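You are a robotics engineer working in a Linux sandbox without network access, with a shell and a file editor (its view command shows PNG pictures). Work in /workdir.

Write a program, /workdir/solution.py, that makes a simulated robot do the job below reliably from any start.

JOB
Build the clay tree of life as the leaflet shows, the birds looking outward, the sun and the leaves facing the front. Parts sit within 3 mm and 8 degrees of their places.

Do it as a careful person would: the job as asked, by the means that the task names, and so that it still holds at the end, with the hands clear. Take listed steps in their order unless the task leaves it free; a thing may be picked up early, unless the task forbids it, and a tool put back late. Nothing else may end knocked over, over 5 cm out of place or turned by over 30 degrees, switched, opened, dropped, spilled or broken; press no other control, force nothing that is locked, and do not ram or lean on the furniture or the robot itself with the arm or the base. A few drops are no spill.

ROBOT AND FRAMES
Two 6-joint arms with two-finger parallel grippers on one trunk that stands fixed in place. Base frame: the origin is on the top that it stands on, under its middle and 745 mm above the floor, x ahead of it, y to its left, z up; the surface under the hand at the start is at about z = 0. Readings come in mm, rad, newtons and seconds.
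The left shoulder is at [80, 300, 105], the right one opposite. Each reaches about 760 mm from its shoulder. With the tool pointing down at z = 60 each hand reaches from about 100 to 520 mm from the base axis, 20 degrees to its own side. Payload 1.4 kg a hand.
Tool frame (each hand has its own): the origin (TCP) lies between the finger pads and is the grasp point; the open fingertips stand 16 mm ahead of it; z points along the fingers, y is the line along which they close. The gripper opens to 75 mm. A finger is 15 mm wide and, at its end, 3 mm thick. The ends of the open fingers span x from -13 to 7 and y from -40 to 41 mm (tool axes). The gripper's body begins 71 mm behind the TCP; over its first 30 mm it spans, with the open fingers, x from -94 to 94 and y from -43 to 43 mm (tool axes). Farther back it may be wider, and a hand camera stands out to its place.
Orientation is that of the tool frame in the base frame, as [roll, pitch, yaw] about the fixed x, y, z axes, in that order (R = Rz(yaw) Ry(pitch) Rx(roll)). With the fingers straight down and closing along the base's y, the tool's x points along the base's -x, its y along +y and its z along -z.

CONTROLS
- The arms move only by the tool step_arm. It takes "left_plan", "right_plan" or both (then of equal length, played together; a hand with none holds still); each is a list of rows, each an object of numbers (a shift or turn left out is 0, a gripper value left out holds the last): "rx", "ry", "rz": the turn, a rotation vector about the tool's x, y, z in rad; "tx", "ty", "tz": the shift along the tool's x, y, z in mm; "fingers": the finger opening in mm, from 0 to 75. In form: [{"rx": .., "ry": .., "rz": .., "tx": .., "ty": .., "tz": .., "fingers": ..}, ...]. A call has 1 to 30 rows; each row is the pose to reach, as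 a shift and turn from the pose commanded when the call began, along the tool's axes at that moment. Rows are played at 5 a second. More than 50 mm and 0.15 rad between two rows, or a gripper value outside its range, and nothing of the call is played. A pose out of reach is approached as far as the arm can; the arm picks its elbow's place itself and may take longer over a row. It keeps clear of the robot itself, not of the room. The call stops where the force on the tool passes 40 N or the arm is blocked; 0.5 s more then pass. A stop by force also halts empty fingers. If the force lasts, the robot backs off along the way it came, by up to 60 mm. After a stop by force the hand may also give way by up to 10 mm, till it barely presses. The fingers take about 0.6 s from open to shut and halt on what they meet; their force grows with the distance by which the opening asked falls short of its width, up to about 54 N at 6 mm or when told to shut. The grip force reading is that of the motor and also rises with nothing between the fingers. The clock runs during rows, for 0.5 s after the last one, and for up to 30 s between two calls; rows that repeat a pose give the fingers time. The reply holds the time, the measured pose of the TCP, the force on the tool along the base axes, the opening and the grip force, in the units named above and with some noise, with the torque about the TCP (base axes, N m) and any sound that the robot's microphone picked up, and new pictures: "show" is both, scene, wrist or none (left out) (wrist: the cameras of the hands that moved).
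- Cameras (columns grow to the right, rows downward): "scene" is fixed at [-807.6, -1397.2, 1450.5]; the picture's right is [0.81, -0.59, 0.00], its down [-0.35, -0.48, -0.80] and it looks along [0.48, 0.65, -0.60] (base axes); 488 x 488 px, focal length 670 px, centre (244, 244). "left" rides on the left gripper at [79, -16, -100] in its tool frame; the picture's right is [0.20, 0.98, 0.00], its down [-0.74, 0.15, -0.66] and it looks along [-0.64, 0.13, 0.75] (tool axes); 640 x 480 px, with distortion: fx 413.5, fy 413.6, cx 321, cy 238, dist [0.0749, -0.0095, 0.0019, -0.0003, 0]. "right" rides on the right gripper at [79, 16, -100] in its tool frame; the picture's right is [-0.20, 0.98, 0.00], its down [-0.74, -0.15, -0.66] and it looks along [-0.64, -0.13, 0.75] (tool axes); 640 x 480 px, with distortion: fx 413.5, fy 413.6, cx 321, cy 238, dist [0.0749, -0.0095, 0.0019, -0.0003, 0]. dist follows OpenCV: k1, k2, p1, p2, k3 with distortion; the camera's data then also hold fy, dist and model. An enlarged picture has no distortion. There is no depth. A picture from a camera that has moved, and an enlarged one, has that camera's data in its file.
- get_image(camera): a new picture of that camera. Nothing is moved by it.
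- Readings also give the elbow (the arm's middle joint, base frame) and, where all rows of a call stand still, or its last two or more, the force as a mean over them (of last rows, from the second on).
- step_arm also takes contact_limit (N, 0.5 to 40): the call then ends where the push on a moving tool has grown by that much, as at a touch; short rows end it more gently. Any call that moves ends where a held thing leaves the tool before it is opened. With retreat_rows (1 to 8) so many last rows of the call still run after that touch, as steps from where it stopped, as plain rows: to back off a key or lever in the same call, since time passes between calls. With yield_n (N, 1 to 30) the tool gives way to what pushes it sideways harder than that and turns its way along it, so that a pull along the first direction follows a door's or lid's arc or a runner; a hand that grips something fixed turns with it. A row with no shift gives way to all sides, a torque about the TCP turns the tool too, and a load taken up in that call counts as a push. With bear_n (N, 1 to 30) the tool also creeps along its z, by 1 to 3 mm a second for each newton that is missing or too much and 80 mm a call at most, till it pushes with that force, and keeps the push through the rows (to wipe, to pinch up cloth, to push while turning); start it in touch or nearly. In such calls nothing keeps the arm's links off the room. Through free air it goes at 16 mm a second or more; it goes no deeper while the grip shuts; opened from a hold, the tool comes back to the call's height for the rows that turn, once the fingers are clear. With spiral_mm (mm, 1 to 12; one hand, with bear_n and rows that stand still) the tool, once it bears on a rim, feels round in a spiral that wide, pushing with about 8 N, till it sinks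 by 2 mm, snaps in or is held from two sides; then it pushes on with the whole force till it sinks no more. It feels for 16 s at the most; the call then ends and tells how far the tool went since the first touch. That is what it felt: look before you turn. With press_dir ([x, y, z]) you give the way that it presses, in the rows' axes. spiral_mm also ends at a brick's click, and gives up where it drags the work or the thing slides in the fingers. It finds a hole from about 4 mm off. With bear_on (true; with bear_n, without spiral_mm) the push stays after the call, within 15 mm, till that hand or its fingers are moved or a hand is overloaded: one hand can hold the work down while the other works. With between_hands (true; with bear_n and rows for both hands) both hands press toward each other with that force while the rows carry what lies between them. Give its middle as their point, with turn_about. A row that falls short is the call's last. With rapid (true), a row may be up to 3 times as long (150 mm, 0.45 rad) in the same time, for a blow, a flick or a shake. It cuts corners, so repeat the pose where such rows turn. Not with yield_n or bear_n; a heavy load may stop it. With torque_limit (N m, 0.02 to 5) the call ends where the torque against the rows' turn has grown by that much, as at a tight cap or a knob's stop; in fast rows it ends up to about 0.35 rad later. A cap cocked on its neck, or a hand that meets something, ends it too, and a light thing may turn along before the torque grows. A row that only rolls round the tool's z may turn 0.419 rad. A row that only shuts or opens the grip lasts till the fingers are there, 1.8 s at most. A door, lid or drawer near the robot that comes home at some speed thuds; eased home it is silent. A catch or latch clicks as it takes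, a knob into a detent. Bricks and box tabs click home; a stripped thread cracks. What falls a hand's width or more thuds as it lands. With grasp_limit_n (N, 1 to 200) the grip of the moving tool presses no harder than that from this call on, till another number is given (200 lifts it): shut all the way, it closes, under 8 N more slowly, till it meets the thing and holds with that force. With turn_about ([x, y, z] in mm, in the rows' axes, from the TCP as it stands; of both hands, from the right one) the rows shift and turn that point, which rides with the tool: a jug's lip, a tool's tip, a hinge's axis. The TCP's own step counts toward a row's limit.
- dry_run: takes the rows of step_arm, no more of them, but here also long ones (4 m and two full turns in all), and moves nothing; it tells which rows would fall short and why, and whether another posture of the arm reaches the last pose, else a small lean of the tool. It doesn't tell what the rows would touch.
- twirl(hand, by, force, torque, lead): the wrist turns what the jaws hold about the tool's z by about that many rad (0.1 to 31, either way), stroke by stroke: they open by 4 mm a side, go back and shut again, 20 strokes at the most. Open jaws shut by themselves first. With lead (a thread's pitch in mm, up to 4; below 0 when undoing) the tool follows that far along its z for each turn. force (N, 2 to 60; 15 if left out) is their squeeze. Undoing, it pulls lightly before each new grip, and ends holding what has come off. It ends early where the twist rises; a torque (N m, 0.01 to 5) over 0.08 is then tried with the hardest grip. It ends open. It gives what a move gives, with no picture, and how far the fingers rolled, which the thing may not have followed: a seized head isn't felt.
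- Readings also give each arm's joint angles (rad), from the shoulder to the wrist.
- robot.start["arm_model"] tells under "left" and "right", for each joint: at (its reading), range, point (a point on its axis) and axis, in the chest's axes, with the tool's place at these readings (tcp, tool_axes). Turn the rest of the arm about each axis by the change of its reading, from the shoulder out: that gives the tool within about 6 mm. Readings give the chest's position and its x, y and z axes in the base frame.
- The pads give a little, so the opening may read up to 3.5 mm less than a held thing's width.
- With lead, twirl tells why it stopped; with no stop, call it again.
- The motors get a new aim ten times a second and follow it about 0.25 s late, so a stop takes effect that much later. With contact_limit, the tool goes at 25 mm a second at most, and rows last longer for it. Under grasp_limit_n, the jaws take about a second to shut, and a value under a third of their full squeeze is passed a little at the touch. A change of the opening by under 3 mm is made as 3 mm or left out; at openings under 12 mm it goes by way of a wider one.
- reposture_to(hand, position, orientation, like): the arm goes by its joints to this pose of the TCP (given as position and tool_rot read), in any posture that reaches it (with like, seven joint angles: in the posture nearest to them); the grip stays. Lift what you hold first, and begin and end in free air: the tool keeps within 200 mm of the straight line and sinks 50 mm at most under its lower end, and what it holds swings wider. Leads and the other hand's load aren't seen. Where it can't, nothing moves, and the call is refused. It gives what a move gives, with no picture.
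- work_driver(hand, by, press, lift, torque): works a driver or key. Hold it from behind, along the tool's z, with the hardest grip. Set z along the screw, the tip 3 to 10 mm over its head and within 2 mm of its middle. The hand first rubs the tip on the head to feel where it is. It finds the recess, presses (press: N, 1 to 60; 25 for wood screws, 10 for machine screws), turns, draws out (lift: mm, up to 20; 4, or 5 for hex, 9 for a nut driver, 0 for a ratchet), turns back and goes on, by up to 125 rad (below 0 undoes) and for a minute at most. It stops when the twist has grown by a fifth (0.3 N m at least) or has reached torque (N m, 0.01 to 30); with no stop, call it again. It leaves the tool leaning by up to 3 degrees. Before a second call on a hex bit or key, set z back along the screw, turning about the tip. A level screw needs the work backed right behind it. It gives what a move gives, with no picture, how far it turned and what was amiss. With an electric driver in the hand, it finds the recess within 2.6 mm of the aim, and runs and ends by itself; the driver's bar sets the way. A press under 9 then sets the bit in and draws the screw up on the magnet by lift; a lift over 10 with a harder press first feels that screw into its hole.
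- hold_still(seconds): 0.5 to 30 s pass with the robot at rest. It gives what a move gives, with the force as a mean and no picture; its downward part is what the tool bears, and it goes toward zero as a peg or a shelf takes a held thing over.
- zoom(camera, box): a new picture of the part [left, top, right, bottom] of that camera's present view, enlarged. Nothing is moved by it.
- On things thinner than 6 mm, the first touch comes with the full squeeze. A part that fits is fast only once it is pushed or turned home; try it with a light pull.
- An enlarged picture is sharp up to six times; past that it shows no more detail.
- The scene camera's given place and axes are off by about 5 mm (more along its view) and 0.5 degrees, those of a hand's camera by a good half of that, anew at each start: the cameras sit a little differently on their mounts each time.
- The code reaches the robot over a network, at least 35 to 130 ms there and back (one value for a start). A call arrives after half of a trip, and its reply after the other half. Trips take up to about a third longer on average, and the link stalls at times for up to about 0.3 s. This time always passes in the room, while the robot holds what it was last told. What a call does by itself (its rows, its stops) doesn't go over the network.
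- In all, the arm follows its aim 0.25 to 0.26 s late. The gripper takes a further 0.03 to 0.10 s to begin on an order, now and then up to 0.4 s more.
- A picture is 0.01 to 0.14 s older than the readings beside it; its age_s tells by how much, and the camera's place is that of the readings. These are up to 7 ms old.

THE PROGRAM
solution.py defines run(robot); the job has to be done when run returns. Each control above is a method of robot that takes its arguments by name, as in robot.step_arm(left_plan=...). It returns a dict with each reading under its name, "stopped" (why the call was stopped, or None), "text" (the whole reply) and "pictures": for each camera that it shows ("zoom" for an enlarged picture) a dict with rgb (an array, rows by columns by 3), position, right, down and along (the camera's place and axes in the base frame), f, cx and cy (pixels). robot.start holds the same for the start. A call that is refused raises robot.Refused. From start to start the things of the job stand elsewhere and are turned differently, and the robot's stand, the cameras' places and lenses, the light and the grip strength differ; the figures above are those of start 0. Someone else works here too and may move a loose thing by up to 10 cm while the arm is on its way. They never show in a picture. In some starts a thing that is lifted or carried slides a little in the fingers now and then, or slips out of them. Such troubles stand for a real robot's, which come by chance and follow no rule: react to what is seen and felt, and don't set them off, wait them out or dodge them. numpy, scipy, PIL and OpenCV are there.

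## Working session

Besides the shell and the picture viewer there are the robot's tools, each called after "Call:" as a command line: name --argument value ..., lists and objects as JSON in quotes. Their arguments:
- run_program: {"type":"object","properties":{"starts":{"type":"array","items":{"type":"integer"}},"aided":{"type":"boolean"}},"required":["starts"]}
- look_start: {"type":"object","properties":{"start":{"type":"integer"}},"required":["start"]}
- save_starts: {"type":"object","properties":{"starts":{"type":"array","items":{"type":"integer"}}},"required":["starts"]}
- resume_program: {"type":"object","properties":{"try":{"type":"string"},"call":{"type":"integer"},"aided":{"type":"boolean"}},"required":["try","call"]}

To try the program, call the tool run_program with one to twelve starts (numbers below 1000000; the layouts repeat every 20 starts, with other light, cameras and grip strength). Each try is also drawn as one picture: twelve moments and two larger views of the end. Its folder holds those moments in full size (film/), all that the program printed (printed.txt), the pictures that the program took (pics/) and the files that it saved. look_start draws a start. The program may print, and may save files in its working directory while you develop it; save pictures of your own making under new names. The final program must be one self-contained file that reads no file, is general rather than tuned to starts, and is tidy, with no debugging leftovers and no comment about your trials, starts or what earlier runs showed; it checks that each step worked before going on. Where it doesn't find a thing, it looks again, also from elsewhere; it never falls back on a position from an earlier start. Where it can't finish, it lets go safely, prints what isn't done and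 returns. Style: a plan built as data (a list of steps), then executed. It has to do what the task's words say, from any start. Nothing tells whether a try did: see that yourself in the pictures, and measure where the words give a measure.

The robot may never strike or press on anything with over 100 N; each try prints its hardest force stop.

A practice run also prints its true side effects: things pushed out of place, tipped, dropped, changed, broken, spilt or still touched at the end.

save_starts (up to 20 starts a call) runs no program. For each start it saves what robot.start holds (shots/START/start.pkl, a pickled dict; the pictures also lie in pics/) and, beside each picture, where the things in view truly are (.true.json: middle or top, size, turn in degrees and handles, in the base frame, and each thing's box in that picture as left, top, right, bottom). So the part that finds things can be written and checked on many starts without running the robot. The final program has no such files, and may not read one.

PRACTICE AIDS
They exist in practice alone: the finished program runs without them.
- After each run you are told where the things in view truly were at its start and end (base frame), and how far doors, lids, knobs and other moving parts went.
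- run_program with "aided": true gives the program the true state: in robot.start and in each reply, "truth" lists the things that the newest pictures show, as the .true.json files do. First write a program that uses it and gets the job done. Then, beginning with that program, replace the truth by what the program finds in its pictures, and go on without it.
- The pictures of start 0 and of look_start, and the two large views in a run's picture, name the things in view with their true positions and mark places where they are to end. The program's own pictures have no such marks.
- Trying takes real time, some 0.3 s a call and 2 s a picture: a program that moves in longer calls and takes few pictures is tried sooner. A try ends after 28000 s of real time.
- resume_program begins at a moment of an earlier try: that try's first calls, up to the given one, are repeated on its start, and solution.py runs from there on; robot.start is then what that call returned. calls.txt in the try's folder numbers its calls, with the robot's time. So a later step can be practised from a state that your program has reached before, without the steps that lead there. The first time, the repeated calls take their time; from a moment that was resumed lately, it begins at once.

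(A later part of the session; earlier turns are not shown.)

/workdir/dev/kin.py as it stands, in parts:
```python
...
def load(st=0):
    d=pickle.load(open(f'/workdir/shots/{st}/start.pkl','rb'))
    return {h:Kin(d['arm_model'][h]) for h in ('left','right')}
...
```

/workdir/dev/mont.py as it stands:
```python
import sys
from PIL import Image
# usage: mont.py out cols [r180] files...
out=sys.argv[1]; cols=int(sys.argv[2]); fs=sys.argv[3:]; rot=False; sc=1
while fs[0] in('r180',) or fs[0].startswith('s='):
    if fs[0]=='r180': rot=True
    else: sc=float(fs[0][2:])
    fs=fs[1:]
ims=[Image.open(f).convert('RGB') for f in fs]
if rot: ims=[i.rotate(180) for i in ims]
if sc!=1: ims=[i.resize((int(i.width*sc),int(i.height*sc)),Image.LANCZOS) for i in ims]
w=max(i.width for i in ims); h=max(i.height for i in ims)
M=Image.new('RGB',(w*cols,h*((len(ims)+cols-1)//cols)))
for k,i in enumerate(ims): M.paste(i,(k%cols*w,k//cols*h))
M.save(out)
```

```bash
cd /workdir
cat > dev/lib0.py <<'EOF'
import numpy as np, pickle, cv2
from scipy.spatial.transform import Rotation as Rot
def rotvec(v): return cv2.Rodrigues(np.asarray(v,float))[0]
def logrot(R): return Rot.from_matrix(R).as_rotvec()
J=[0,1,3,4,5,6]
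class Kin:
    def __init__(s, m, chest=(0,0,105)):
        s.at=np.array(m['at'])[J]; s.lim=np.array(m['range'])[J]
        s.pt=np.array(m['point'])[J]+chest; s.ax=np.array(m['axis'])[J]; s.ax/=np.linalg.norm(s.ax,axis=1)[:,None]
        s.tcp=np.array(m['tcp'])+chest; s.R=Rot.from_matrix(np.array(m['tool_axes']).T).as_matrix()
    def fk(s,q,full=False):
        R=np.eye(3); t=np.zeros(3); P=[];A=[]
        for p,a,d in zip(s.pt,s.ax,q-s.at):
            P.append(R@p+t); A.append(R@a)
            Q=rotvec(a*d); t=t+R@(p-Q@p); R=R@Q
        if full: return R@s.tcp+t, R@s.R, np.array(P), np.array(A)
        return R@s.tcp+t, R@s.R
    def ik(s,p,R,q0=None,it=40):
        q=s.at.copy() if q0 is None else np.array(q0)
        for _ in range(it):
            pp,RR,P,A=s.fk(q,True)
            e=np.r_[p-pp,200*logrot(R@RR.T)]
            if np.linalg.norm(e)<1e-3: break
            Jm=np.vstack([np.cross(A,pp-P).T,200*A.T])
            dq=np.linalg.solve(Jm.T@Jm+25*np.eye(6),Jm.T@e)
            q=q+dq*min(1,0.4/np.abs(dq).max())
        margin=np.minimum(q-s.lim[:,0],s.lim[:,1]-q)
        return q,np.linalg.norm(e),margin
DOWN=np.diag([-1.,1,-1])
def ori(yaw=0,pitch=0,roll=0):
    return Rot.from_euler('z',yaw,degrees=True).as_matrix()@Rot.from_euler('y',-pitch,degrees=True).as_matrix()@Rot.from_euler('x',roll,degrees=True).as_matrix()@DOWN
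def pose(r,h):
    return np.array(r[h+'_position']), Rot.from_euler('xyz', r[h+'_tool_rot']).as_matrix()
def proj(c,P):
    d=np.array(P,float)-c['position']
    return np.array([c['cx']+c['f']*(d@c['right'])/(d@c['along']),c['cy']+c['f']*(d@c['down'])/(d@c['along'])])
class Dev:
    def __init__(s,robot):
        s.robot=robot; s.r=robot.start; s.log=[]
        s.K={h:Kin(robot.start['arm_model'][h]) for h in ('left','right')}
        s.cmd={}; s.rec(robot.start,'start')
    def rec(s,r,tag):
        if 'left_position' in r: s.r=r
        e=dict(s.r); e.update(tag=tag,cmd=dict(s.cmd),pictures=r.get('pictures',{}))
        s.log.append(e); return r
    def save(s): pickle.dump(s.log,open('log.pkl','wb'))
    def sync(s,h,p,R):
        s.cmd[h]=s.K[h].ik(np.array(p,float),R)[0]
        s.rec(s.robot.reposture_to(hand=h,position=list(map(float,p)),orientation=Rot.from_matrix(R).as_euler('xyz').tolist()),'sync')
    def ok(s,h,p,R):
        q,e,m=s.K[h].ik(np.array(p,float),R); return e<.1 and m.min()>0.04
    def joints(s,h,qs,tag='move',f=None,**kw):
        K=s.K[h]; p0,R0=K.fk(s.cmd[h]); rows=[]
        for q in qs:
            p,R=K.fk(q); d=R0.T@(p-p0); rv=logrot(R0.T@R)
            rows.append(dict(tx=d[0],ty=d[1],tz=d[2],rx=rv[0],ry=rv[1],rz=rv[2]))
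            if f is not None: rows[-1]['fingers']=f
        s.cmd[h]=np.array(qs[-1])
        r=s.rec(s.robot.step_arm(**{h+'_plan':rows},**kw),tag)
        if r['stopped'] or 'reach' in r['text'] or 'clear' in r['text']: print(tag,r['stopped'],[l for l in r['text'].split('\n') if 'reach' in l or 'clear' in l])
        return r
    def move(s,h,p,R,tag='move',f=None,joint=False,hold=2,step=40,**kw):
        K=s.K[h]; p0,R0=K.fk(s.cmd[h]); p=np.array(p,float); rv=logrot(R0.T@R)
        n=int(max(np.ceil(np.linalg.norm(p-p0)/step),np.ceil(np.linalg.norm(rv)/0.12),1))
        qs=[]; q=s.cmd[h]
        if joint:
            q1=K.ik(p,R)[0]; n=int(n*1.3)+1; qs=[q+(q1-q)*k/n for k in range(1,n+1)]
        else:
            for k in range(1,n+1):
                q,e,m=K.ik(p0+(p-p0)*k/n,R0@rotvec(rv*k/n),q); qs.append(np.clip(q,K.lim[:,0]+.01,K.lim[:,1]-.01))
        qs+=[qs[-1]]*hold
        while len(qs)>30: s.joints(h,qs[:20],'via',f); qs=qs[20:]
        return s.joints(h,qs,tag,f,**kw)
    def pic(s,h,tag='pic'): return s.rec(s.robot.get_image(camera=h),tag)['pictures'][h]
    def zoom(s,h,uv,z,tag='zoom'):
        W,H=(488,488) if h=='scene' else (640,480)
        w,hh=W/z/2,H/z/2; u=np.clip(uv[0],w,W-w); v=np.clip(uv[1],hh,H-hh)
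        return s.rec(s.robot.zoom(camera=h,box=[int(u-w),int(v-hh),int(u+w),int(v+hh)]),tag)['pictures']['zoom']
EOF
cat dev/lib0.py > solution.py; cat >> solution.py <<'EOF'
def run(robot):
    d=Dev(robot); rng=np.random.default_rng(0)
    d.sync('left',[300,330,160],ori(0,10)); d.sync('right',[300,-280,160],ori(0,10))
    for h,sg in (('left',1),('right',-1)):
        n=0
        while n<30:
            p=np.array([rng.uniform(170,380),rng.uniform(250,400) if sg>0 else rng.uniform(-300,-70),rng.uniform(135,200)])
            R=ori(rng.uniform(-70,70),rng.uniform(-10,25),rng.uniform(-12,12))
            if not d.ok(h,p,R): continue
            look=R@np.array([-.4,0,.9]); c=p+R@np.array([79,0,-100]); g=c+look*(9-c[2])/look[2]
            if not(230<g[0]<450 and -300<g[1]<420): continue
            d.move(h,p,R,joint=True,hold=4); d.pic(h,'grid'); n+=1
        d.move(h,[250,sg*330,160],ori(0,10),joint=True)
    d.save()
EOF
```

```text
(no output)
```

Call:
run_program --starts '[0,1,2]'

```text
start 0: the program ran to its end; ended at 219 s after 124 calls; force stops 0; side effects: none; picture: runs/006_start0/film.png
truly, at the start (base frame, mm): tree trunk middle [330.0, 95.0, 90.0], turned -90.0 degrees; long bough middle [460.0, 315.0, 35.0], turned -90.0 degrees; trunk bead middle [330.0, 462.0, 29.0], turned -90.0 degrees; short bough middle [460.0, -260.0, 32.0], turned -90.0 degrees; clay sun middle [330.0, -342.0, 47.0], turned -90.0 degrees; clay leaf middle [330.0, 289.0, 37.0], turned -90.0 degrees; pink clay flower middle [245.0, 346.0, 33.0], turned -90.0 degrees; candle holder middle [245.0, 288.0, 29.0], turned -90.0 degrees; yellow clay flower middle [245.0, 404.0, 33.0], turned -90.0 degrees; clay bird middle [330.0, 347.0, 37.0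], turned -90.0 degrees; clay leaf middle [245.0, -283.0, 37.0], turned -90.0 degrees; pink clay flower middle [330.0, -168.0, 33.0], turned -90.0 degrees; candle holder middle [330.0, -226.0, 29.0], turned -90.0 degrees; clay bird middle [245.0, -225.0, 37.0], turned -90.0 degrees; thin candle middle [245.0, -342.0, 47.0], turned -90.0 degrees; clay pear middle [330.0, 404.0, 33.0], turned -90.0 degrees
truly, at the end (base frame, mm): tree trunk middle [330.0, 95.0, 90.0], turned -90.0 degrees; long bough middle [460.0, 315.0, 35.0], turned -90.0 degrees; trunk bead middle [330.0, 462.0, 29.0], turned -90.0 degrees; short bough middle [460.0, -260.0, 32.0], turned -90.0 degrees; clay sun middle [330.0, -342.0, 47.0], turned -90.0 degrees; clay leaf middle [330.0, 289.0, 37.0], turned -90.0 degrees; pink clay flower middle [245.0, 346.0, 33.0], turned -90.0 degrees; candle holder middle [245.0, 288.0, 29.0], turned -90.0 degrees; yellow clay flower middle [245.0, 404.0, 33.0], turned -90.0 degrees; clay bird middle [330.0, 347.0, 37.0], turned -90.0 degrees; thin candle middle [245.0, 462.0, 47.0], turned -90.0 degrees; clay leaf middle [245.0, -283.0, 37.0], turned -90.0 degrees; pink clay flower middle [330.0, -168.0, 33.0], turned -90.0 degrees; candle holder middle [330.0, -226.0, 29.0], turned -90.0 degrees; yellow clay flower middle [245.0, -168.0, 33.0], turned -90.0 degrees; clay bird middle [245.0, -225.0, 37.0], turned -90.0 degrees

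start 1: the program ran to its end; ended at 221 s after 124 calls; force stops 0; side effects: none; picture: runs/006_start1/film.png
truly, at the start (base frame, mm): tree trunk middle [330.0, 95.0, 90.0], turned -90.0 degrees; long bough middle [460.0, 315.0, 35.0], turned -90.0 degrees; trunk bead middle [330.0, 462.0, 29.0], turned -90.0 degrees; short bough middle [460.0, -260.0, 32.0], turned -90.0 degrees; clay sun middle [330.0, -342.0, 47.0], turned -90.0 degrees; clay leaf middle [330.0, 289.0, 37.0], turned -90.0 degrees; pink clay flower middle [245.0, 346.0, 33.0], turned -90.0 degrees; candle holder middle [245.0, 288.0, 29.0], turned -90.0 degrees; yellow clay flower middle [245.0, 404.0, 33.0], turned -90.0 degrees; clay bird middle [330.0, 347.0, 37.0], turned -90.0 degrees; clay leaf middle [245.0, -283.0, 37.0], turned -90.0 degrees; candle holder middle [330.0, -226.0, 29.0], turned -90.0 degrees; clay bird middle [245.0, -225.0, 37.0], turned -90.0 degrees; thin candle middle [245.0, -342.0, 47.0], turned -90.0 degrees; clay pear middle [330.0, 404.0, 33.0], turned -90.0 degrees; clay apple middle [330.0, -284.0, 31.0], turned -90.0 degrees
truly, at the end (base frame, mm): tree trunk middle [330.0, 95.0, 90.0], turned -90.0 degrees; long bough middle [460.0, 315.0, 35.0], turned -90.0 degrees; trunk bead middle [330.0, 462.0, 29.0], turned -90.0 degrees; short bough middle [460.0, -260.0, 32.0], turned -90.0 degrees; clay sun middle [330.0, -342.0, 47.0], turned -90.0 degrees; clay leaf middle [330.0, 289.0, 37.0], turned -90.0 degrees; pink clay flower middle [245.0, 346.0, 33.0], turned -90.0 degrees; candle holder middle [245.0, 288.0, 29.0], turned -90.0 degrees; yellow clay flower middle [245.0, 404.0, 33.0], turned -90.0 degrees; clay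 bird middle [330.0, 347.0, 37.0], turned -90.0 degrees; thin candle middle [245.0, 462.0, 47.0], turned -90.0 degrees; clay leaf middle [245.0, -283.0, 37.0], turned -90.0 degrees; pink clay flower middle [330.0, -168.0, 33.0], turned -90.0 degrees; candle holder middle [330.0, -226.0, 29.0], turned -90.0 degrees; yellow clay flower middle [245.0, -168.0, 33.0], turned -90.0 degrees; clay bird middle [245.0, -225.0, 37.0], turned -90.0 degrees

start 2: the program ran to its end; ended at 219 s after 124 calls; force stops 0; side effects: none; picture: runs/006_start2/film.png
truly, at the start (base frame, mm): tree trunk middle [330.0, 95.0, 90.0], turned -90.0 degrees; long bough middle [460.0, 315.0, 35.0], turned -90.0 degrees; trunk bead middle [330.0, 462.0, 29.0], turned -90.0 degrees; short bough middle [460.0, -260.0, 32.0], turned -90.0 degrees; clay sun middle [330.0, -342.0, 47.0], turned -90.0 degrees; clay leaf middle [330.0, 289.0, 37.0], turned -90.0 degrees; pink clay flower middle [245.0, 346.0, 33.0], turned -90.0 degrees; candle holder middle [245.0, 288.0, 29.0], turned -90.0 degrees; yellow clay flower middle [245.0, 404.0, 33.0], turned -90.0 degrees; clay bird middle [330.0, 347.0, 37.0], turned -90.0 degrees; thin candle middle [245.0, 462.0, 47.0], turned -90.0 degrees; clay leaf middle [245.0, -283.0, 37.0], turned -90.0 degrees; yellow clay flower middle [245.0, -168.0, 33.0], turned -90.0 degrees; thin candle middle [245.0, -342.0, 47.0], turned -90.0 degrees; clay pear middle [330.0, 404.0, 33.0], turned -90.0 degrees; clay apple middle [330.0, -284.0, 31.0], turned -90.0 degrees
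truly, at the end (base frame, mm): tree trunk middle [330.0, 95.0, 90.0], turned -90.0 degrees; long bough middle [460.0, 315.0, 35.0], turned -90.0 degrees; trunk bead middle [330.0, 462.0, 29.0], turned -90.0 degrees; short bough middle [460.0, -260.0, 32.0], turned -90.0 degrees; clay sun middle [330.0, -342.0, 47.0], turned -90.0 degrees; clay leaf middle [330.0, 289.0, 37.0], turned -90.0 degrees; pink clay flower middle [245.0, 346.0, 33.0], turned -90.0 degrees; candle holder middle [245.0, 288.0, 29.0], turned -90.0 degrees; yellow clay flower middle [245.0, 404.0, 33.0], turned -90.0 degrees; clay bird middle [330.0, 347.0, 37.0], turned -90.0 degrees; thin candle middle [245.0, 462.0, 47.0], turned -90.0 degrees; clay leaf middle [245.0, -283.0, 37.0], turned -90.0 degrees; pink clay flower middle [330.0, -168.0, 33.0], turned -90.0 degrees; candle holder middle [330.0, -226.0, 29.0], turned -90.0 degrees; yellow clay flower middle [245.0, -168.0, 33.0], turned -90.0 degrees; clay bird middle [245.0, -225.0, 37.0], turned -90.0 degrees
```

```bash
cd /workdir; ls -d runs/*; python3 dev/mont.py /tmp/m.png 4 s=0.5 $(ls runs/006_start0/pics/*left.png | sed -n 2,7p) $(ls runs/006_start1/pics/*right.png | sed -n 2,7p)
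```

```text
runs/002_start1
runs/003_start0
runs/004_start4
runs/005_start0
runs/005_start1
runs/006_start0
runs/006_start1
runs/006_start2
```

View /tmp/m.png

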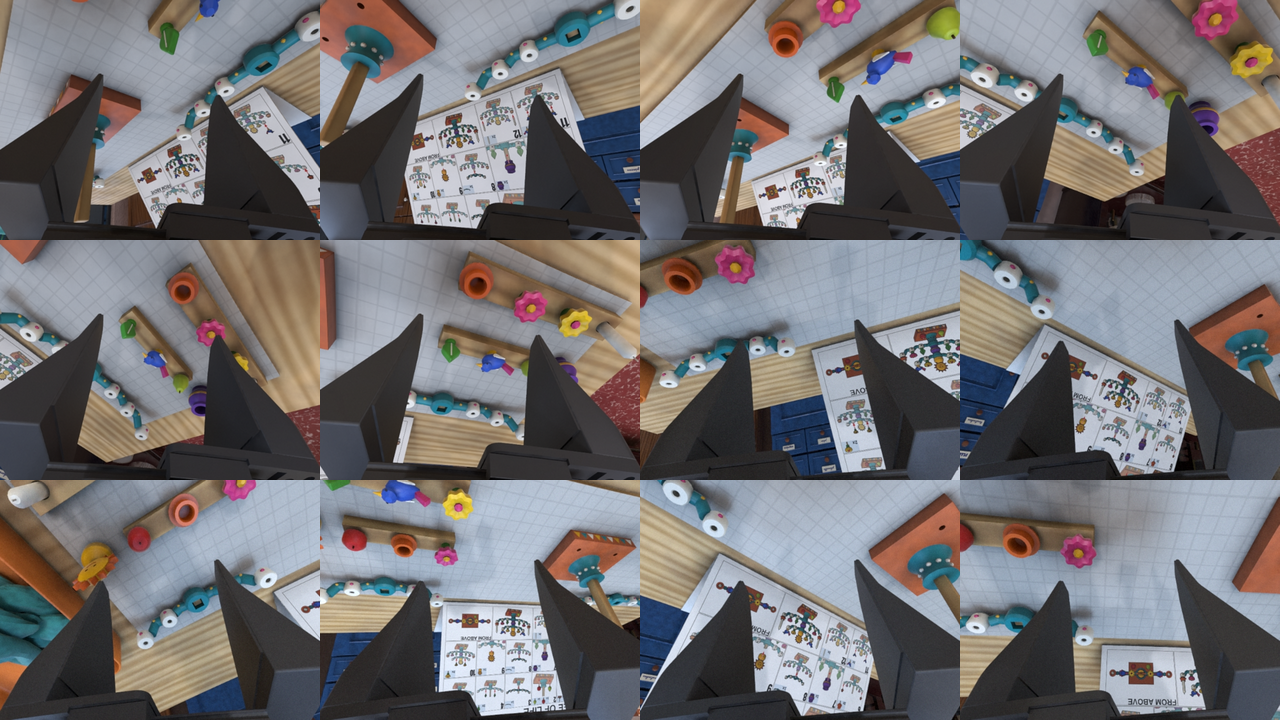

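```bash
cd /workdir/dev && cat > grid.py <<'EOF'
import numpy as np, cv2, pickle
from lib0 import *
from scipy.optimize import least_squares
def camR(c): return Rot.from_matrix(np.array([c['right'],c['down'],c['along']]).T).as_matrix()
def Kmat(c): return np.array([[c['f'],0,c['cx']],[0,c.get('fy',c['f']),c['cy']],[0,0,1]])
def rays(c,uv,off=0.5):
    uv=np.asarray(uv,float).reshape(-1,1,2)+off
    n=cv2.undistortPoints(uv,Kmat(c),np.array(c.get('dist',np.zeros(5)),float)).reshape(-1,2)
    return np.c_[n,np.ones(len(n))]
def ridges(c,sig=1.5):
    im=c['rgb'].astype(np.float32); g=np.log(im.mean(2)+5)
    s=cv2.GaussianBlur(im,(0,0),1.2)
    sat=(s.max(2)-s.min(2))/(s.max(2)+1)
    ok=(sat<.22)&(s.mean(2)>75)
    G=cv2.GaussianBlur(g,(0,0),sig)
    gx=cv2.Sobel(G,cv2.CV_32F,1,0)/8; gy=cv2.Sobel(G,cv2.CV_32F,0,1)/8
    ok&=np.hypot(gx,gy)<.035
    ok=cv2.erode(ok.astype(np.uint8),np.ones((9,9),np.uint8),borderValue=0)>0
    xx=cv2.Sobel(G,cv2.CV_32F,2,0)/4; yy=cv2.Sobel(G,cv2.CV_32F,0,2)/4; xy=cv2.Sobel(G,cv2.CV_32F,1,1)/4
    lam=(xx+yy)/2+np.hypot((xx-yy)/2,xy); l2=xx+yy-lam
    a=cv2.GaussianBlur((xx-yy)*np.maximum(lam,0),(0,0),3); b=cv2.GaussianBlur(2*xy*np.maximum(lam,0),(0,0),3)
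    th=.5*np.arctan2(b,a); nx,ny=np.cos(th),np.sin(th)
    t=-(gx*nx+gy*ny)/np.maximum(lam,1e-6)
    m=ok&(lam>.003)&(np.abs(l2)<.35*lam)&(np.abs(t*nx)<.5)&(np.abs(t*ny)<.5)
    v,u=np.nonzero(m)
    return np.c_[u+(t*nx)[m],v+(t*ny)[m]],np.c_[nx[m],ny[m]]
def fit(c,pitch=None):
    uv,n=ridges(c)
    if len(uv)<300: return None
    r=rays(c,uv); r2=rays(c,uv+np.c_[-n[:,1],n[:,0]]); N=np.cross(r,r2); N/=np.linalg.norm(N,axis=1)[:,None]
    R=camR(c); p=np.array(c['position'],float)
    for s in (.1,.05,.03,.02,.015):
        for _ in range(3):
            W=N@R.T; k=(np.abs(W[:,1])<np.abs(W[:,0])).astype(int); e=W[np.arange(len(W)),k]
            Jm=np.cross(W,np.eye(3)[k]); w=np.exp(-.5*(e/s)**2)
            R=rotvec(-np.linalg.solve((Jm.T*w)@Jm+1e-3*np.eye(3),(Jm.T*w)@e))@R
    keep=np.abs(e)<.04; r=r[keep]; k=1-k[keep]; i=np.arange(len(r))
    D=r@R.T; ok=D[:,2]<-.3; r,k,D=r[ok],k[ok],D[ok]; i=np.arange(len(r)); X=(D/-D[:,2:])[i,k]
    h0=p[2]-9; Ps=np.arange(14,30,.03) if pitch is None else pitch*np.arange(.85,1.15,.002)
    S=np.array([[np.exp(2j*np.pi*X[k==a]*h0/P).sum() for a in (0,1)] for P in Ps]); b=np.abs(S).sum(1).argmax(); P=Ps[b]
    if pitch is None: return P,np.abs(S[b]).sum()/len(X)
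    h=h0*pitch/P; ph=-np.angle(S[b])/2/np.pi*pitch
    pos=np.r_[ph,h]
    for s in (2,1,.6,.4,.3):
      for _ in range(3):
        D=r@R.T; T=D/-D[:,2:]; X=(pos[:2]+pos[2]*T[:,:2])[i,k]; e=(X+pitch/2)%pitch-pitch/2
        g=np.eye(3)[k].copy(); g[:,2]=T[i,k]
        Jm=np.c_[g,np.cross(T*pos[2],g)]; w=np.exp(-.5*(e/s)**2)
        H=(Jm.T*w)@Jm+1e-6*np.eye(6); dx=-np.linalg.solve(H,(Jm.T*w)@e); pos+=dx[:3]; R=rotvec(dx[3:])@R
    pos[2]+=9
    return pos,R,w.sum(),w.mean(),np.sqrt(np.diag(np.linalg.inv(H)))*.2
if __name__=='__main__':
    np.set_printoptions(precision=2,suppress=True,linewidth=170)
    L=[e for e in pickle.load(open('../runs/006_start0/log.pkl','rb')) if e['tag']=='grid']
    print([np.round(x,2).tolist() for x in [fit(list(e['pictures'].values())[0]) for e in L[::4]] if x])
    for e in L[::3]:
        h,c=list(e['pictures'].items())[0]; o=fit(c,20)
        if o is None: continue
        pos,R,n,w,sd=o; dp=pos-c['position']; dp[:2]=(dp[:2]+10)%20-10
        print(h,dp,np.degrees(logrot(R@camR(c).T)),int(n),round(w,2),sd[:3],np.degrees(sd[3:]))
EOF
python3 grid.py
```

```text
[[19.91, 0.93], [20.66, 0.97], [19.34, 0.9], [19.85, 0.95], [20.27, 0.91], [19.46, 0.97], [20.27, 0.89], [20.09, 0.9], [19.79, 0.88], [20.51, 0.82], [20.45, 0.94], [19.61, 0.9], [20.09, 0.89], [21.29, 0.97], [19.43, 0.63]]
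left [3.39 0.56 2.87] [ 1.45  1.16 -0.32] 3147 0.77 [0.03 0.01 0.02] [0. 0. 0.]
left [2.84 0.14 1.04] [ 1.34  1.64 -0.93] 2462 0.85 [0.05 0.05 0.03] [0.01 0.01 0.01]
left [ 4.26 -2.89  1.89] [ 0.33  1.67 -0.75] 988 0.69 [0.05 0.05 0.05] [0.01 0.01 0.01]
left [ 7.04 -1.78  5.15] [ 0.93  2.31 -0.92] 1586 0.82 [0.13 0.11 0.08] [0.02 0.03 0.01]
left [ 6.94 -1.91  3.92] [ 0.71  1.62 -1.06] 1752 0.77 [0.06 0.07 0.05] [0.01 0.01 0.01]
left [ 5.06 -1.16  3.6 ] [ 1.05  1.13 -0.98] 2434 0.79 [0.05 0.02 0.03] [0.   0.01 0.  ]
left [-5.76 -0.5  13.97] [ 0.66  4.17 -1.18] 416 0.29 [0.05 0.14 0.05] [0.02 0.01 0.02]
left [5.05 0.82 3.86] [ 1.49  0.79 -0.7 ] 3728 0.78 [0.02 0.02 0.02] [0. 0. 0.]
left [ 5.41 -0.69  3.17] [ 1.13  1.16 -1.01] 3465 0.77 [0.03 0.01 0.02] [0. 0. 0.]
left [ 5.39 -0.91  4.84] [ 1.49  0.87 -0.68] 3147 0.8 [0.05 0.02 0.02] [0.   0.01 0.  ]
right [ 7.14  2.3  -3.43] [-1.44  0.72 -1.6 ] 2822 0.77 [0.04 0.04 0.04] [0.   0.01 0.  ]
right [ 3.63  3.1  -3.73] [-1.65  0.52 -1.76] 1955 0.73 [0.03 0.04 0.03] [0.   0.01 0.01]
right [ 9.39  1.43 -5.53] [-1.75  0.48 -1.59] 3001 0.76 [0.04 0.04 0.03] [0.01 0.01 0.  ]
right [ 7.5   3.24 -3.89] [-1.63  0.9  -1.51] 2522 0.79 [0.04 0.04 0.04] [0.01 0.01 0.  ]
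right [-0.89  6.15 -3.6 ] [-1.15  0.76 -1.83] 640 0.59 [0.05 0.07 0.05] [0.01 0.   0.01]
right [ 1.1   3.24 -2.68] [-2.42 -0.21 -1.78] 3095 0.79 [0.03 0.03 0.03] [0.   0.01 0.  ]
right [ 3.42  2.87 -4.4 ] [-1.97 -0.37 -1.7 ] 1863 0.72 [0.03 0.04 0.03] [0.   0.01 0.  ]
right [ 5.69  3.1  -5.93] [-2.17 -0.4  -1.87] 1782 0.72 [0.03 0.04 0.04] [0.01 0.01 0.  ]
right [ 8.51  0.63 -3.57] [-1.23  0.45 -1.49] 1405 0.73 [0.04 0.06 0.05] [0.01 0.01 0.01]
right [ 8.69 -0.27 -7.48] [-1.94 -0.51 -1.48] 1862 0.57 [0.04 0.04 0.03] [0.01 0.01 0.01]
```

```bash
cd /workdir/dev && cat > kcal.py <<'EOF'
from grid import *
import os
np.set_printoptions(precision=2,suppress=True,linewidth=190)
def data(run):
    f=f'/tmp/{run}.pkl'
    if os.path.exists(f): return pickle.load(open(f,'rb'))
    L=pickle.load(open(f'../runs/{run}/log.pkl','rb')); K={h:Kin(L[0]['arm_model'][h]) for h in('left','right')}
    out={'left':[],'right':[]}
    for e in L:
        if e['tag']!='grid': continue
        h,c=list(e['pictures'].items())[0]; o=fit(c,20)
        if o is None or o[2]<900 or o[3]<.55: continue
        p,R=pose(e,h); q=K[h].ik(p,R,np.array(e[h+'_joint angles'])[J])[0]
        out[h].append(dict(q=q,qr=np.array(e[h+'_joint angles'])[J],cmd=e['cmd'][h],pos=o[0],R=o[1],cp=c['position'],cR=camR(c),p=p,Rt=R))
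    pickle.dump((K,out),open(f,'wb')); return K,out
def grav(K,q):
    p,R,P,A=K.fk(q,True)
    com=[(P[1]+P[2])/2,(P[2]+P[3])/2,(P[3]+P[4])/2,P[4],p+R@np.array([-30,0,-110])]; m=[1.4,1.0,.45,.4,.8]
    return np.array([sum(mm*9.81e-3*A[j]@np.cross(c-P[j],[0,0,-1]) for c,mm in list(zip(com,m))[max(j-1,0):]) for j in range(6)])
if __name__=='__main__':
  for run in ('006_start0','006_start1','006_start2'):
    K,D=data(run)
    for h in D:
        d=D[h]; k=K[h]
        mp=np.mean([e['Rt'].T@(e['cp']-e['p']) for e in d],0); mR=Rot.from_matrix([e['Rt'].T@e['cR'] for e in d]).mean().as_matrix()
        G=np.array([grav(k,e['q']) for e in d]); S=np.array([np.clip((e['cmd']-e['q'])/.005,-1,1) for e in d])
        def res(x,use):
            o=[]
            for e,g,s in zip(d,G,S):
                q=e['q']+(x[:6]+use[0]*x[12:18]*g+use[1]*x[18:24]*s+use[2]*x[26:32]*(e['q']-k.at)+use[3]*x[32:38]*np.tanh(g/.05))*1e-3
                p,R=k.fk(q); c=p+R@(mp+x[6:9]); C=R@rotvec(x[9:12]*1e-3)@mR
                dp=e['pos']-c+np.r_[x[24:26],0]; dp[:2]=(dp[:2]+10)%20-10
                o+=[dp/.3,logrot(e['R']@C.T)/.001]
            return np.r_[np.concatenate(o),x/np.r_[[30]*6,[3]*3,[6]*3,[10]*6,[5]*6,10,10,[10]*6,[5]*6]]
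        for use in ((0,0,0,0),(1,0,0,0),(1,1,0,0),(1,1,1,1)):
            s=least_squares(res,np.zeros(38),args=(use,),loss='soft_l1'); r=s.fun[:-38].reshape(-1,6); x=s.x
            print(run,h,len(d),use,'rms',np.sqrt((r**2).mean(0))*[.3,.3,.3,1,1,1])
        print('  off',x[:6],'cam',x[6:12],'ph',x[24:26]); print('  grav',x[12:18],'back',x[18:24]); print('  scale',x[26:32],'gsign',x[32:38])
  print(mp,mR,G.mean(0),G.std(0))
EOF
python3 kcal.py
```

```text
006_start0 left 28 (0, 0, 0, 0) rms [0.87 0.77 0.58 2.84 3.73 3.25]
006_start0 left 28 (1, 0, 0, 0) rms [0.81 0.77 0.54 2.38 3.57 3.24]
006_start0 left 28 (1, 1, 0, 0) rms [0.73 0.56 0.54 2.2  3.23 1.01]
006_start0 left 28 (1, 1, 1, 1) rms [0.74 0.54 0.51 2.1  3.05 0.9 ]
  off [  7.39 -19.27  27.35  11.19  23.68  -9.03] cam [-1.74  0.06 -1.93 -0.38 -0.89  0.42] ph [-8.59  0.36]
  grav [-0.    1.45 -2.25 12.93 11.13  0.12] back [-3.15 -1.46 -1.05 -1.47 -1.13 -1.07]
  scale [ 1.4  -4.77  2.48  6.88 18.5  -0.1 ] gsign [-0.   -0.45  0.56  1.54  4.07  0.05]
006_start0 right 29 (0, 0, 0, 0) rms [0.63 0.62 0.79 4.55 3.47 2.93]
006_start0 right 29 (1, 0, 0, 0) rms [0.54 0.51 0.79 4.67 2.6  2.9 ]
006_start0 right 29 (1, 1, 0, 0) rms [0.56 0.44 0.76 4.23 2.42 1.17]
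006_start0 right 29 (1, 1, 1, 1) rms [0.54 0.44 0.75 4.16 2.28 1.27]
  off [ 5.93 -8.07 -8.28 11.33 26.25 30.5 ] cam [-4.05  2.47  2.87  0.18  1.5  -0.24] ph [-5.67 -0.26]
  grav [-0.    0.64  3.95 10.03  6.99  0.27] back [-3.11 -0.92  0.33 -1.04 -2.51 -1.22]
  scale [ 2.41  1.01 -1.48  7.52  0.18  0.8 ] gsign [ 0.   -0.22 -0.22  2.19 -1.08  1.19]
006_start1 left 30 (0, 0, 0, 0) rms [0.9  0.61 0.47 4.42 3.06 3.49]
006_start1 left 30 (1, 0, 0, 0) rms [0.85 0.62 0.47 4.27 2.99 3.5 ]
006_start1 left 30 (1, 1, 0, 0) rms [0.76 0.43 0.51 4.19 2.68 1.24]
006_start1 left 30 (1, 1, 1, 1) rms [0.77 0.43 0.48 4.1  2.37 1.01]
  off [ -2.08 -16.23  25.04  17.38 -16.11  46.33] cam [-0.14 -1.59  0.7  -0.8  -0.55 -0.31] ph [-9.87 -4.5 ]
  grav [-0.    1.52 -1.51  7.8  14.92 -0.13] back [-3.48 -1.5  -0.54 -1.38 -1.2  -1.06]
  scale [ 3.39 -8.36  2.28  2.06 19.53  0.48] gsign [-0.   -0.4   0.54  1.57  2.88 -0.82]
006_start1 right 27 (0, 0, 0, 0) rms [0.89 0.7  0.85 3.79 4.03 3.18]
006_start1 right 27 (1, 0, 0, 0) rms [0.72 0.68 0.81 3.92 2.28 3.14]
006_start1 right 27 (1, 1, 0, 0) rms [0.63 0.51 0.73 2.96 2.31 1.3 ]
006_start1 right 27 (1, 1, 1, 1) rms [0.55 0.51 0.74 2.89 2.31 1.27]
  off [ -5.05  -8.01  -2.84  45.34 -17.66  36.25] cam [ 0.7   1.22 -0.41 -4.44  4.07  0.42] ph [-13.92   2.42]
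  grav [ 0.    1.2   2.24 11.4   2.19  0.34] back [-3.15 -1.55 -0.17 -1.35 -2.5  -1.36]
  scale [  2.62  -1.68   1.91   9.4  -14.66   1.24] gsign [ 0.   -0.22 -0.08  4.02 -2.71  2.16]
006_start2 left 29 (0, 0, 0, 0) rms [0.84 0.59 0.57 2.94 3.33 3.45]
006_start2 left 29 (1, 0, 0, 0) rms [0.8  0.6  0.54 2.34 2.97 3.45]
006_start2 left 29 (1, 1, 0, 0) rms [0.69 0.51 0.57 2.1  2.91 1.17]
006_start2 left 29 (1, 1, 1, 1) rms [0.71 0.53 0.54 2.06 2.77 1.03]
  off [ -4.16 -17.55   5.26 -21.61 -19.79  34.89] cam [ 0.41  0.19 -0.4  -3.    2.61 -1.04] ph [ 1.87 -3.54]
  grav [ 0.    1.52  0.37  6.78 12.22 -0.16] back [-3.39 -0.99 -0.43 -0.99 -1.21 -1.18]
  scale [ 0.61 -5.    0.5   2.61 10.39  0.67] gsign [ 0.   -0.42  0.14  0.87  3.15 -0.95]
006_start2 right 26 (0, 0, 0, 0) rms [0.66 0.62 0.68 3.39 4.03 3.06]
006_start2 right 26 (1, 0, 0, 0) rms [0.63 0.58 0.62 3.3  2.42 3.03]
006_start2 right 26 (1, 1, 0, 0) rms [0.41 0.39 0.6  2.64 1.89 1.33]
006_start2 right 26 (1, 1, 1, 1) rms [0.37 0.39 0.61 2.53 1.96 1.34]
  off [ -8.69  -0.17 -13.64 -24.68 -26.92   0.86] cam [-4.26  0.97  1.04  0.34 -0.95 -0.58] ph [6.2  0.94]
  grav [-0.    0.43  1.9  10.    4.21  0.49] back [-3.29 -1.72 -0.29 -0.95 -3.07 -0.88]
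  scale [ 1.07  1.07 -0.37  7.73  0.24  1.21] gsign [-0.   -0.01 -0.34  2.5  -0.07  2.63]
[ 79.46  16.38 -99.87] [[-0.2  -0.74 -0.64]
 [ 0.98 -0.15 -0.13]
 [ 0.   -0.66  0.75]] [0.   5.43 5.64 0.41 0.01 0.  ] [0.   1.77 0.17 0.18 0.06 0.01]
```

```bash
cd /workdir
(cat dev/lib0.py; sed -n '/^def camR/,/^if __name__/p' dev/grid.py | head -n -1) > dev/lib1.py; cat dev/lib1.py > solution.py; cat >> solution.py <<'EOF'
P={'left':dict(holder=(245,288,32),pink=(245,346,36),yellow=(245,404,36),candle=(245,462,50),leaf=(330,289,42),bird=(330,347,42),pear=(330,404,38),bead=(330,462,29),hubL=(460,315,22),endL=(460,440,40),midL=(460,375,28),base=(330,95,40),post=(330,95,150)),
   'right':dict(sun=(330,-342,47),apple=(330,-284,36),bird=(245,-225,42),leaf=(245,-283,42),hubS=(460,-260,22),endS=(460,-190,32),base=(330,95,40))}
def run(robot):
    d=Dev(robot)
    d.sync('left',[300,330,160],ori(0,10)); d.sync('right',[300,-280,160],ori(0,10))
    sc=robot.start['pictures']['scene']
    for yaw,pit,roll in ((41,0,10),(-49,-10,0)):
        p=np.array([280,330,130.]); R=ori(yaw,pit,roll)
        d.move('left',p,R,joint=True); d.pic('left','gripref'); d.zoom('scene',proj(sc,p+[0,0,90]),3,'grip')
    for h,sg in (('left',1),('right',-1)):
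        dR=np.eye(3)
        for name,T in P[h].items():
            T=np.array(T,float); n=0
            for azs,el in (((0,-20,20,-40,40,60),72),((0,-15,15,-30,30,45),28),((-80*sg,-65*sg,80*sg,65*sg,-50*sg,50*sg),28)):
                done=False
                for e2 in (0,5,10,15):
                  for az in azs:
                    for dist in (260,230,200,290):
                        a=np.radians(24); R=ori(az,90-el-e2-24)
                        v=np.array([79,-16*sg,-100])+dist*np.array([-np.sin(a),.1*sg,np.cos(a)])
                        p=T-R@v; c=p+R@[79,0,-100]
                        near=min(np.hypot(*(x[:2]-[330,95])) for x in (p,c,(p+c)/2))
                        if min(p[2],c[2])<122 or (near<110 and min(p[2],c[2])<205) or np.hypot(c[0]-60,c[1]-300*sg)<110 or c[1]*sg<-120 or not d.ok(h,p,R): continue
                        done=True; break
                    if done: break
                  if done: break
                if not done: print('no',name,el); continue
                p0,R0=d.K[h].fk(d.cmd[h])
                if name in('base','post'): d.move(h,[250,sg*280,240],ori(-30*sg,30),joint=True,hold=0)
                d.move(h,p,R,joint=True,hold=6); c=d.pic(h,'wide '+name)
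                try:
                    o=fit(c,20)
                    if o is not None and o[2]>600: dR=camR(c).T@o[1]
                except Exception: pass
                C=camR(c)@dR; x=C.T@(T-c['position']); uv=x[:2]/x[2]*413.5+[321,238]
                d.zoom(h,uv,min(6,dist*480/413/(150 if name=='base' else 95 if name in('candle','sun','endL','endS','midL','post') else 62)),'zoom '+name)
        d.move(h,[250,sg*330,200],ori(0,20),joint=True)
    d.save()
EOF
```

```text
(no output)
```

Call:
run_program --starts '[17]'

```text
start 17: the program ran to its end; ended at 265 s after 172 calls; force stops 2, the hardest at 48 N; side effects: child basket was pushed out of place; picture: runs/007_start17/film.png
truly, at the start (base frame, mm): tree trunk middle [330.0, 95.0, 90.0], turned -90.0 degrees; long bough middle [460.0, 315.0, 35.0], turned -90.0 degrees; trunk bead middle [330.0, 462.0, 29.0], turned -90.0 degrees; short bough middle [460.0, -260.0, 32.0], turned -90.0 degrees; clay sun middle [330.0, -342.0, 47.0], turned -90.0 degrees; clay leaf middle [330.0, 289.0, 37.0], turned -90.0 degrees; pink clay flower middle [245.0, 346.0, 33.0], turned -90.0 degrees; candle holder middle [245.0, 288.0, 29.0], turned -90.0 degrees; yellow clay flower middle [245.0, 404.0, 33.0], turned -90.0 degrees; clay bird middle [330.0, 347.0, 37.0], turned -90.0 degrees; thin candle middle [245.0, 462.0, 47.0], turned -90.0 degrees; clay leaf middle [245.0, -283.0, 37.0], turned -90.0 degrees; pink clay flower middle [330.0, -168.0, 33.0], turned -90.0 degrees; candle holder middle [330.0, -226.0, 29.0], turned -90.0 degrees; yellow clay flower middle [245.0, -168.0, 33.0], turned -90.0 degrees; clay bird middle [245.0, -225.0, 37.0], turned -90.0 degrees
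truly, at the end (base frame, mm): tree trunk middle [336.0, 12.0, 90.0], turned -87.0 degrees; long bough middle [454.0, 239.0, 35.0], turned -87.0 degrees; trunk bead middle [316.0, 379.0, 29.0], turned -87.0 degrees; short bough middle [485.0, -335.0, 32.0], turned -87.0 degrees; clay sun middle [359.0, -424.0, 47.0], turned -89.0 degrees; clay leaf middle [326.0, 206.0, 37.0], turned -87.0 degrees; pink clay flower middle [238.0, 258.0, 33.0], turned -87.0 degrees; candle holder middle [241.0, 200.0, 29.0], turned -87.0 degrees; yellow clay flower middle [234.0, 316.0, 33.0], turned -87.0 degrees; clay bird middle [322.0, 264.0, 37.0], turned -87.0 degrees; thin candle middle [231.0, 374.0, 47.0], turned -87.0 degrees; clay leaf middle [272.0, -370.0, 37.0], turned -74.0 degrees; pink clay flower middle [351.0, -251.0, 33.0], turned -87.0 degrees; candle holder middle [354.0, -308.0, 29.0], turned -87.0 degrees; yellow clay flower middle [266.0, -255.0, 33.0], turned -89.0 degrees; clay bird middle [268.0, -312.0, 37.0], turned -88.0 degrees
no hubL 72
no endL 72
no midL 72
no base 72
no post 72
move None ["right hand out of reach, approached as far as the arm can: row 8 (row 8: the arm would meet the robot's body; short by 3.0 mm and 0.07 rad)"]
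no hubS 72
move None ["right hand out of reach, approached as far as the arm can: row 1 (row 1: the arm would meet the robot's body; short by 7.0 mm and 0.087 rad)"]
move None ["right hand out of reach, approached as far as the arm can: row 1 (row 1: the arm would meet the robot's body; short by 9.0 mm and 0.105 rad)"]
no endS 72
move stopped in row 14 (right hand): the force on the tool passed its limit at 48 N (the readings are from after the stop); the commanded pose is now the measured one []
no base 72
move None ['right hand out of reach, approached as far as the arm can: row 2 (row 2: joint 4 at its end (1 is at the shoulder); short by 23.0 mm and 0.07 rad)']
move stopped in row 8 (right hand): the force on the tool passed its limit at 43 N (the readings are from after the stop); the commanded pose is now the measured one []
move None ['right hand out of reach, approached as far as the arm can: row 5 (row 5: joint 4 at its end (1 is at the shoulder); short by 23.0 mm and 0.087 rad)']
```

```bash
cd /workdir; cat > dev/show.py <<'EOF'
import sys,pickle,numpy as np,cv2
from PIL import Image
# show.py run cols scale tagprefix...
L=pickle.load(open(f'/workdir/runs/{sys.argv[1]}/log.pkl','rb')); cols=int(sys.argv[2]); sc=float(sys.argv[3]); ims=[]
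for t in sys.argv[4:]:
    for i,e in enumerate(L):
        if e['tag']==t or str(i)==t:
            for c,p in e['pictures'].items():
                im=p['rgb']
                if im.shape[1]!=488: im=im[::-1,::-1]
                im=cv2.resize(np.ascontiguousarray(im),None,fx=sc,fy=sc,interpolation=cv2.INTER_AREA if sc<1 else cv2.INTER_CUBIC)
                cv2.putText(im,f"{i} {e['tag']}",(3,14),0,.5,(255,255,0),1); ims.append(im)
w=max(i.shape[1] for i in ims); h=max(i.shape[0] for i in ims)
M=np.zeros((h*((len(ims)+cols-1)//cols),w*cols,3),np.uint8)
for k,i in enumerate(ims): M[k//cols*h:k//cols*h+i.shape[0],k%cols*w:k%cols*w+i.shape[1]]=i
Image.fromarray(M).save('/tmp/m.png')
EOF
python3 dev/show.py 007_start17 4 0.6 "zoom holder" "zoom pink" "zoom candle" "zoom leaf" "zoom bird"
```

```text
(no output)
```

View /tmp/m.png

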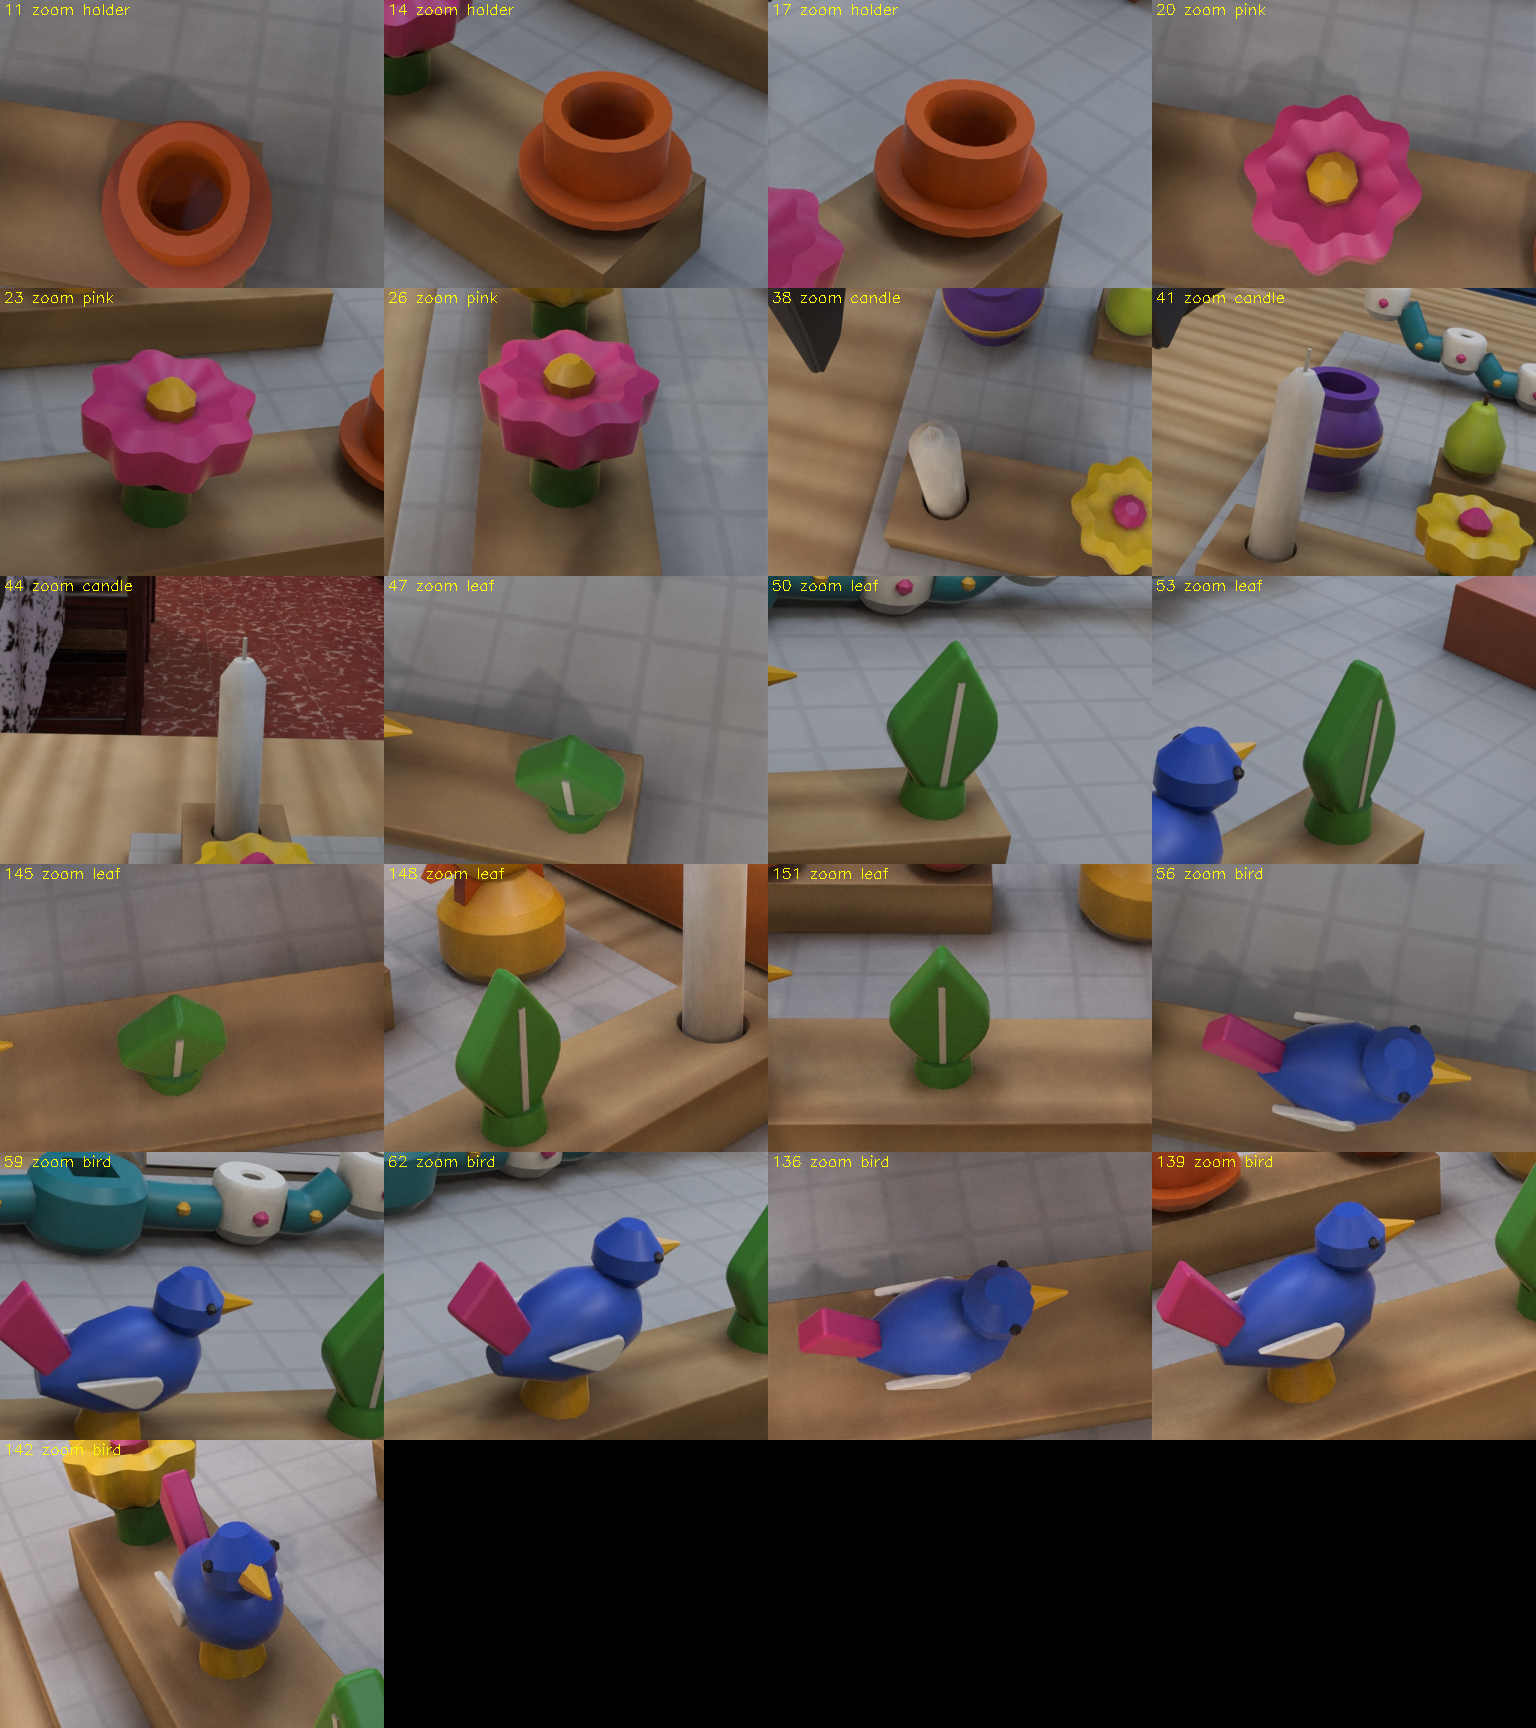

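```bash
cd /workdir
python3 dev/show.py 007_start17 5 0.48 "zoom pear" "zoom apple" "zoom bead" "zoom sun" "zoom hubL" "zoom endL"  "zoom base" "zoom post"; cp /tmp/m.png /tmp/m1.png; python3 dev/show.py 007_start17 2 1.3 grip
```

```text
(no output)
```

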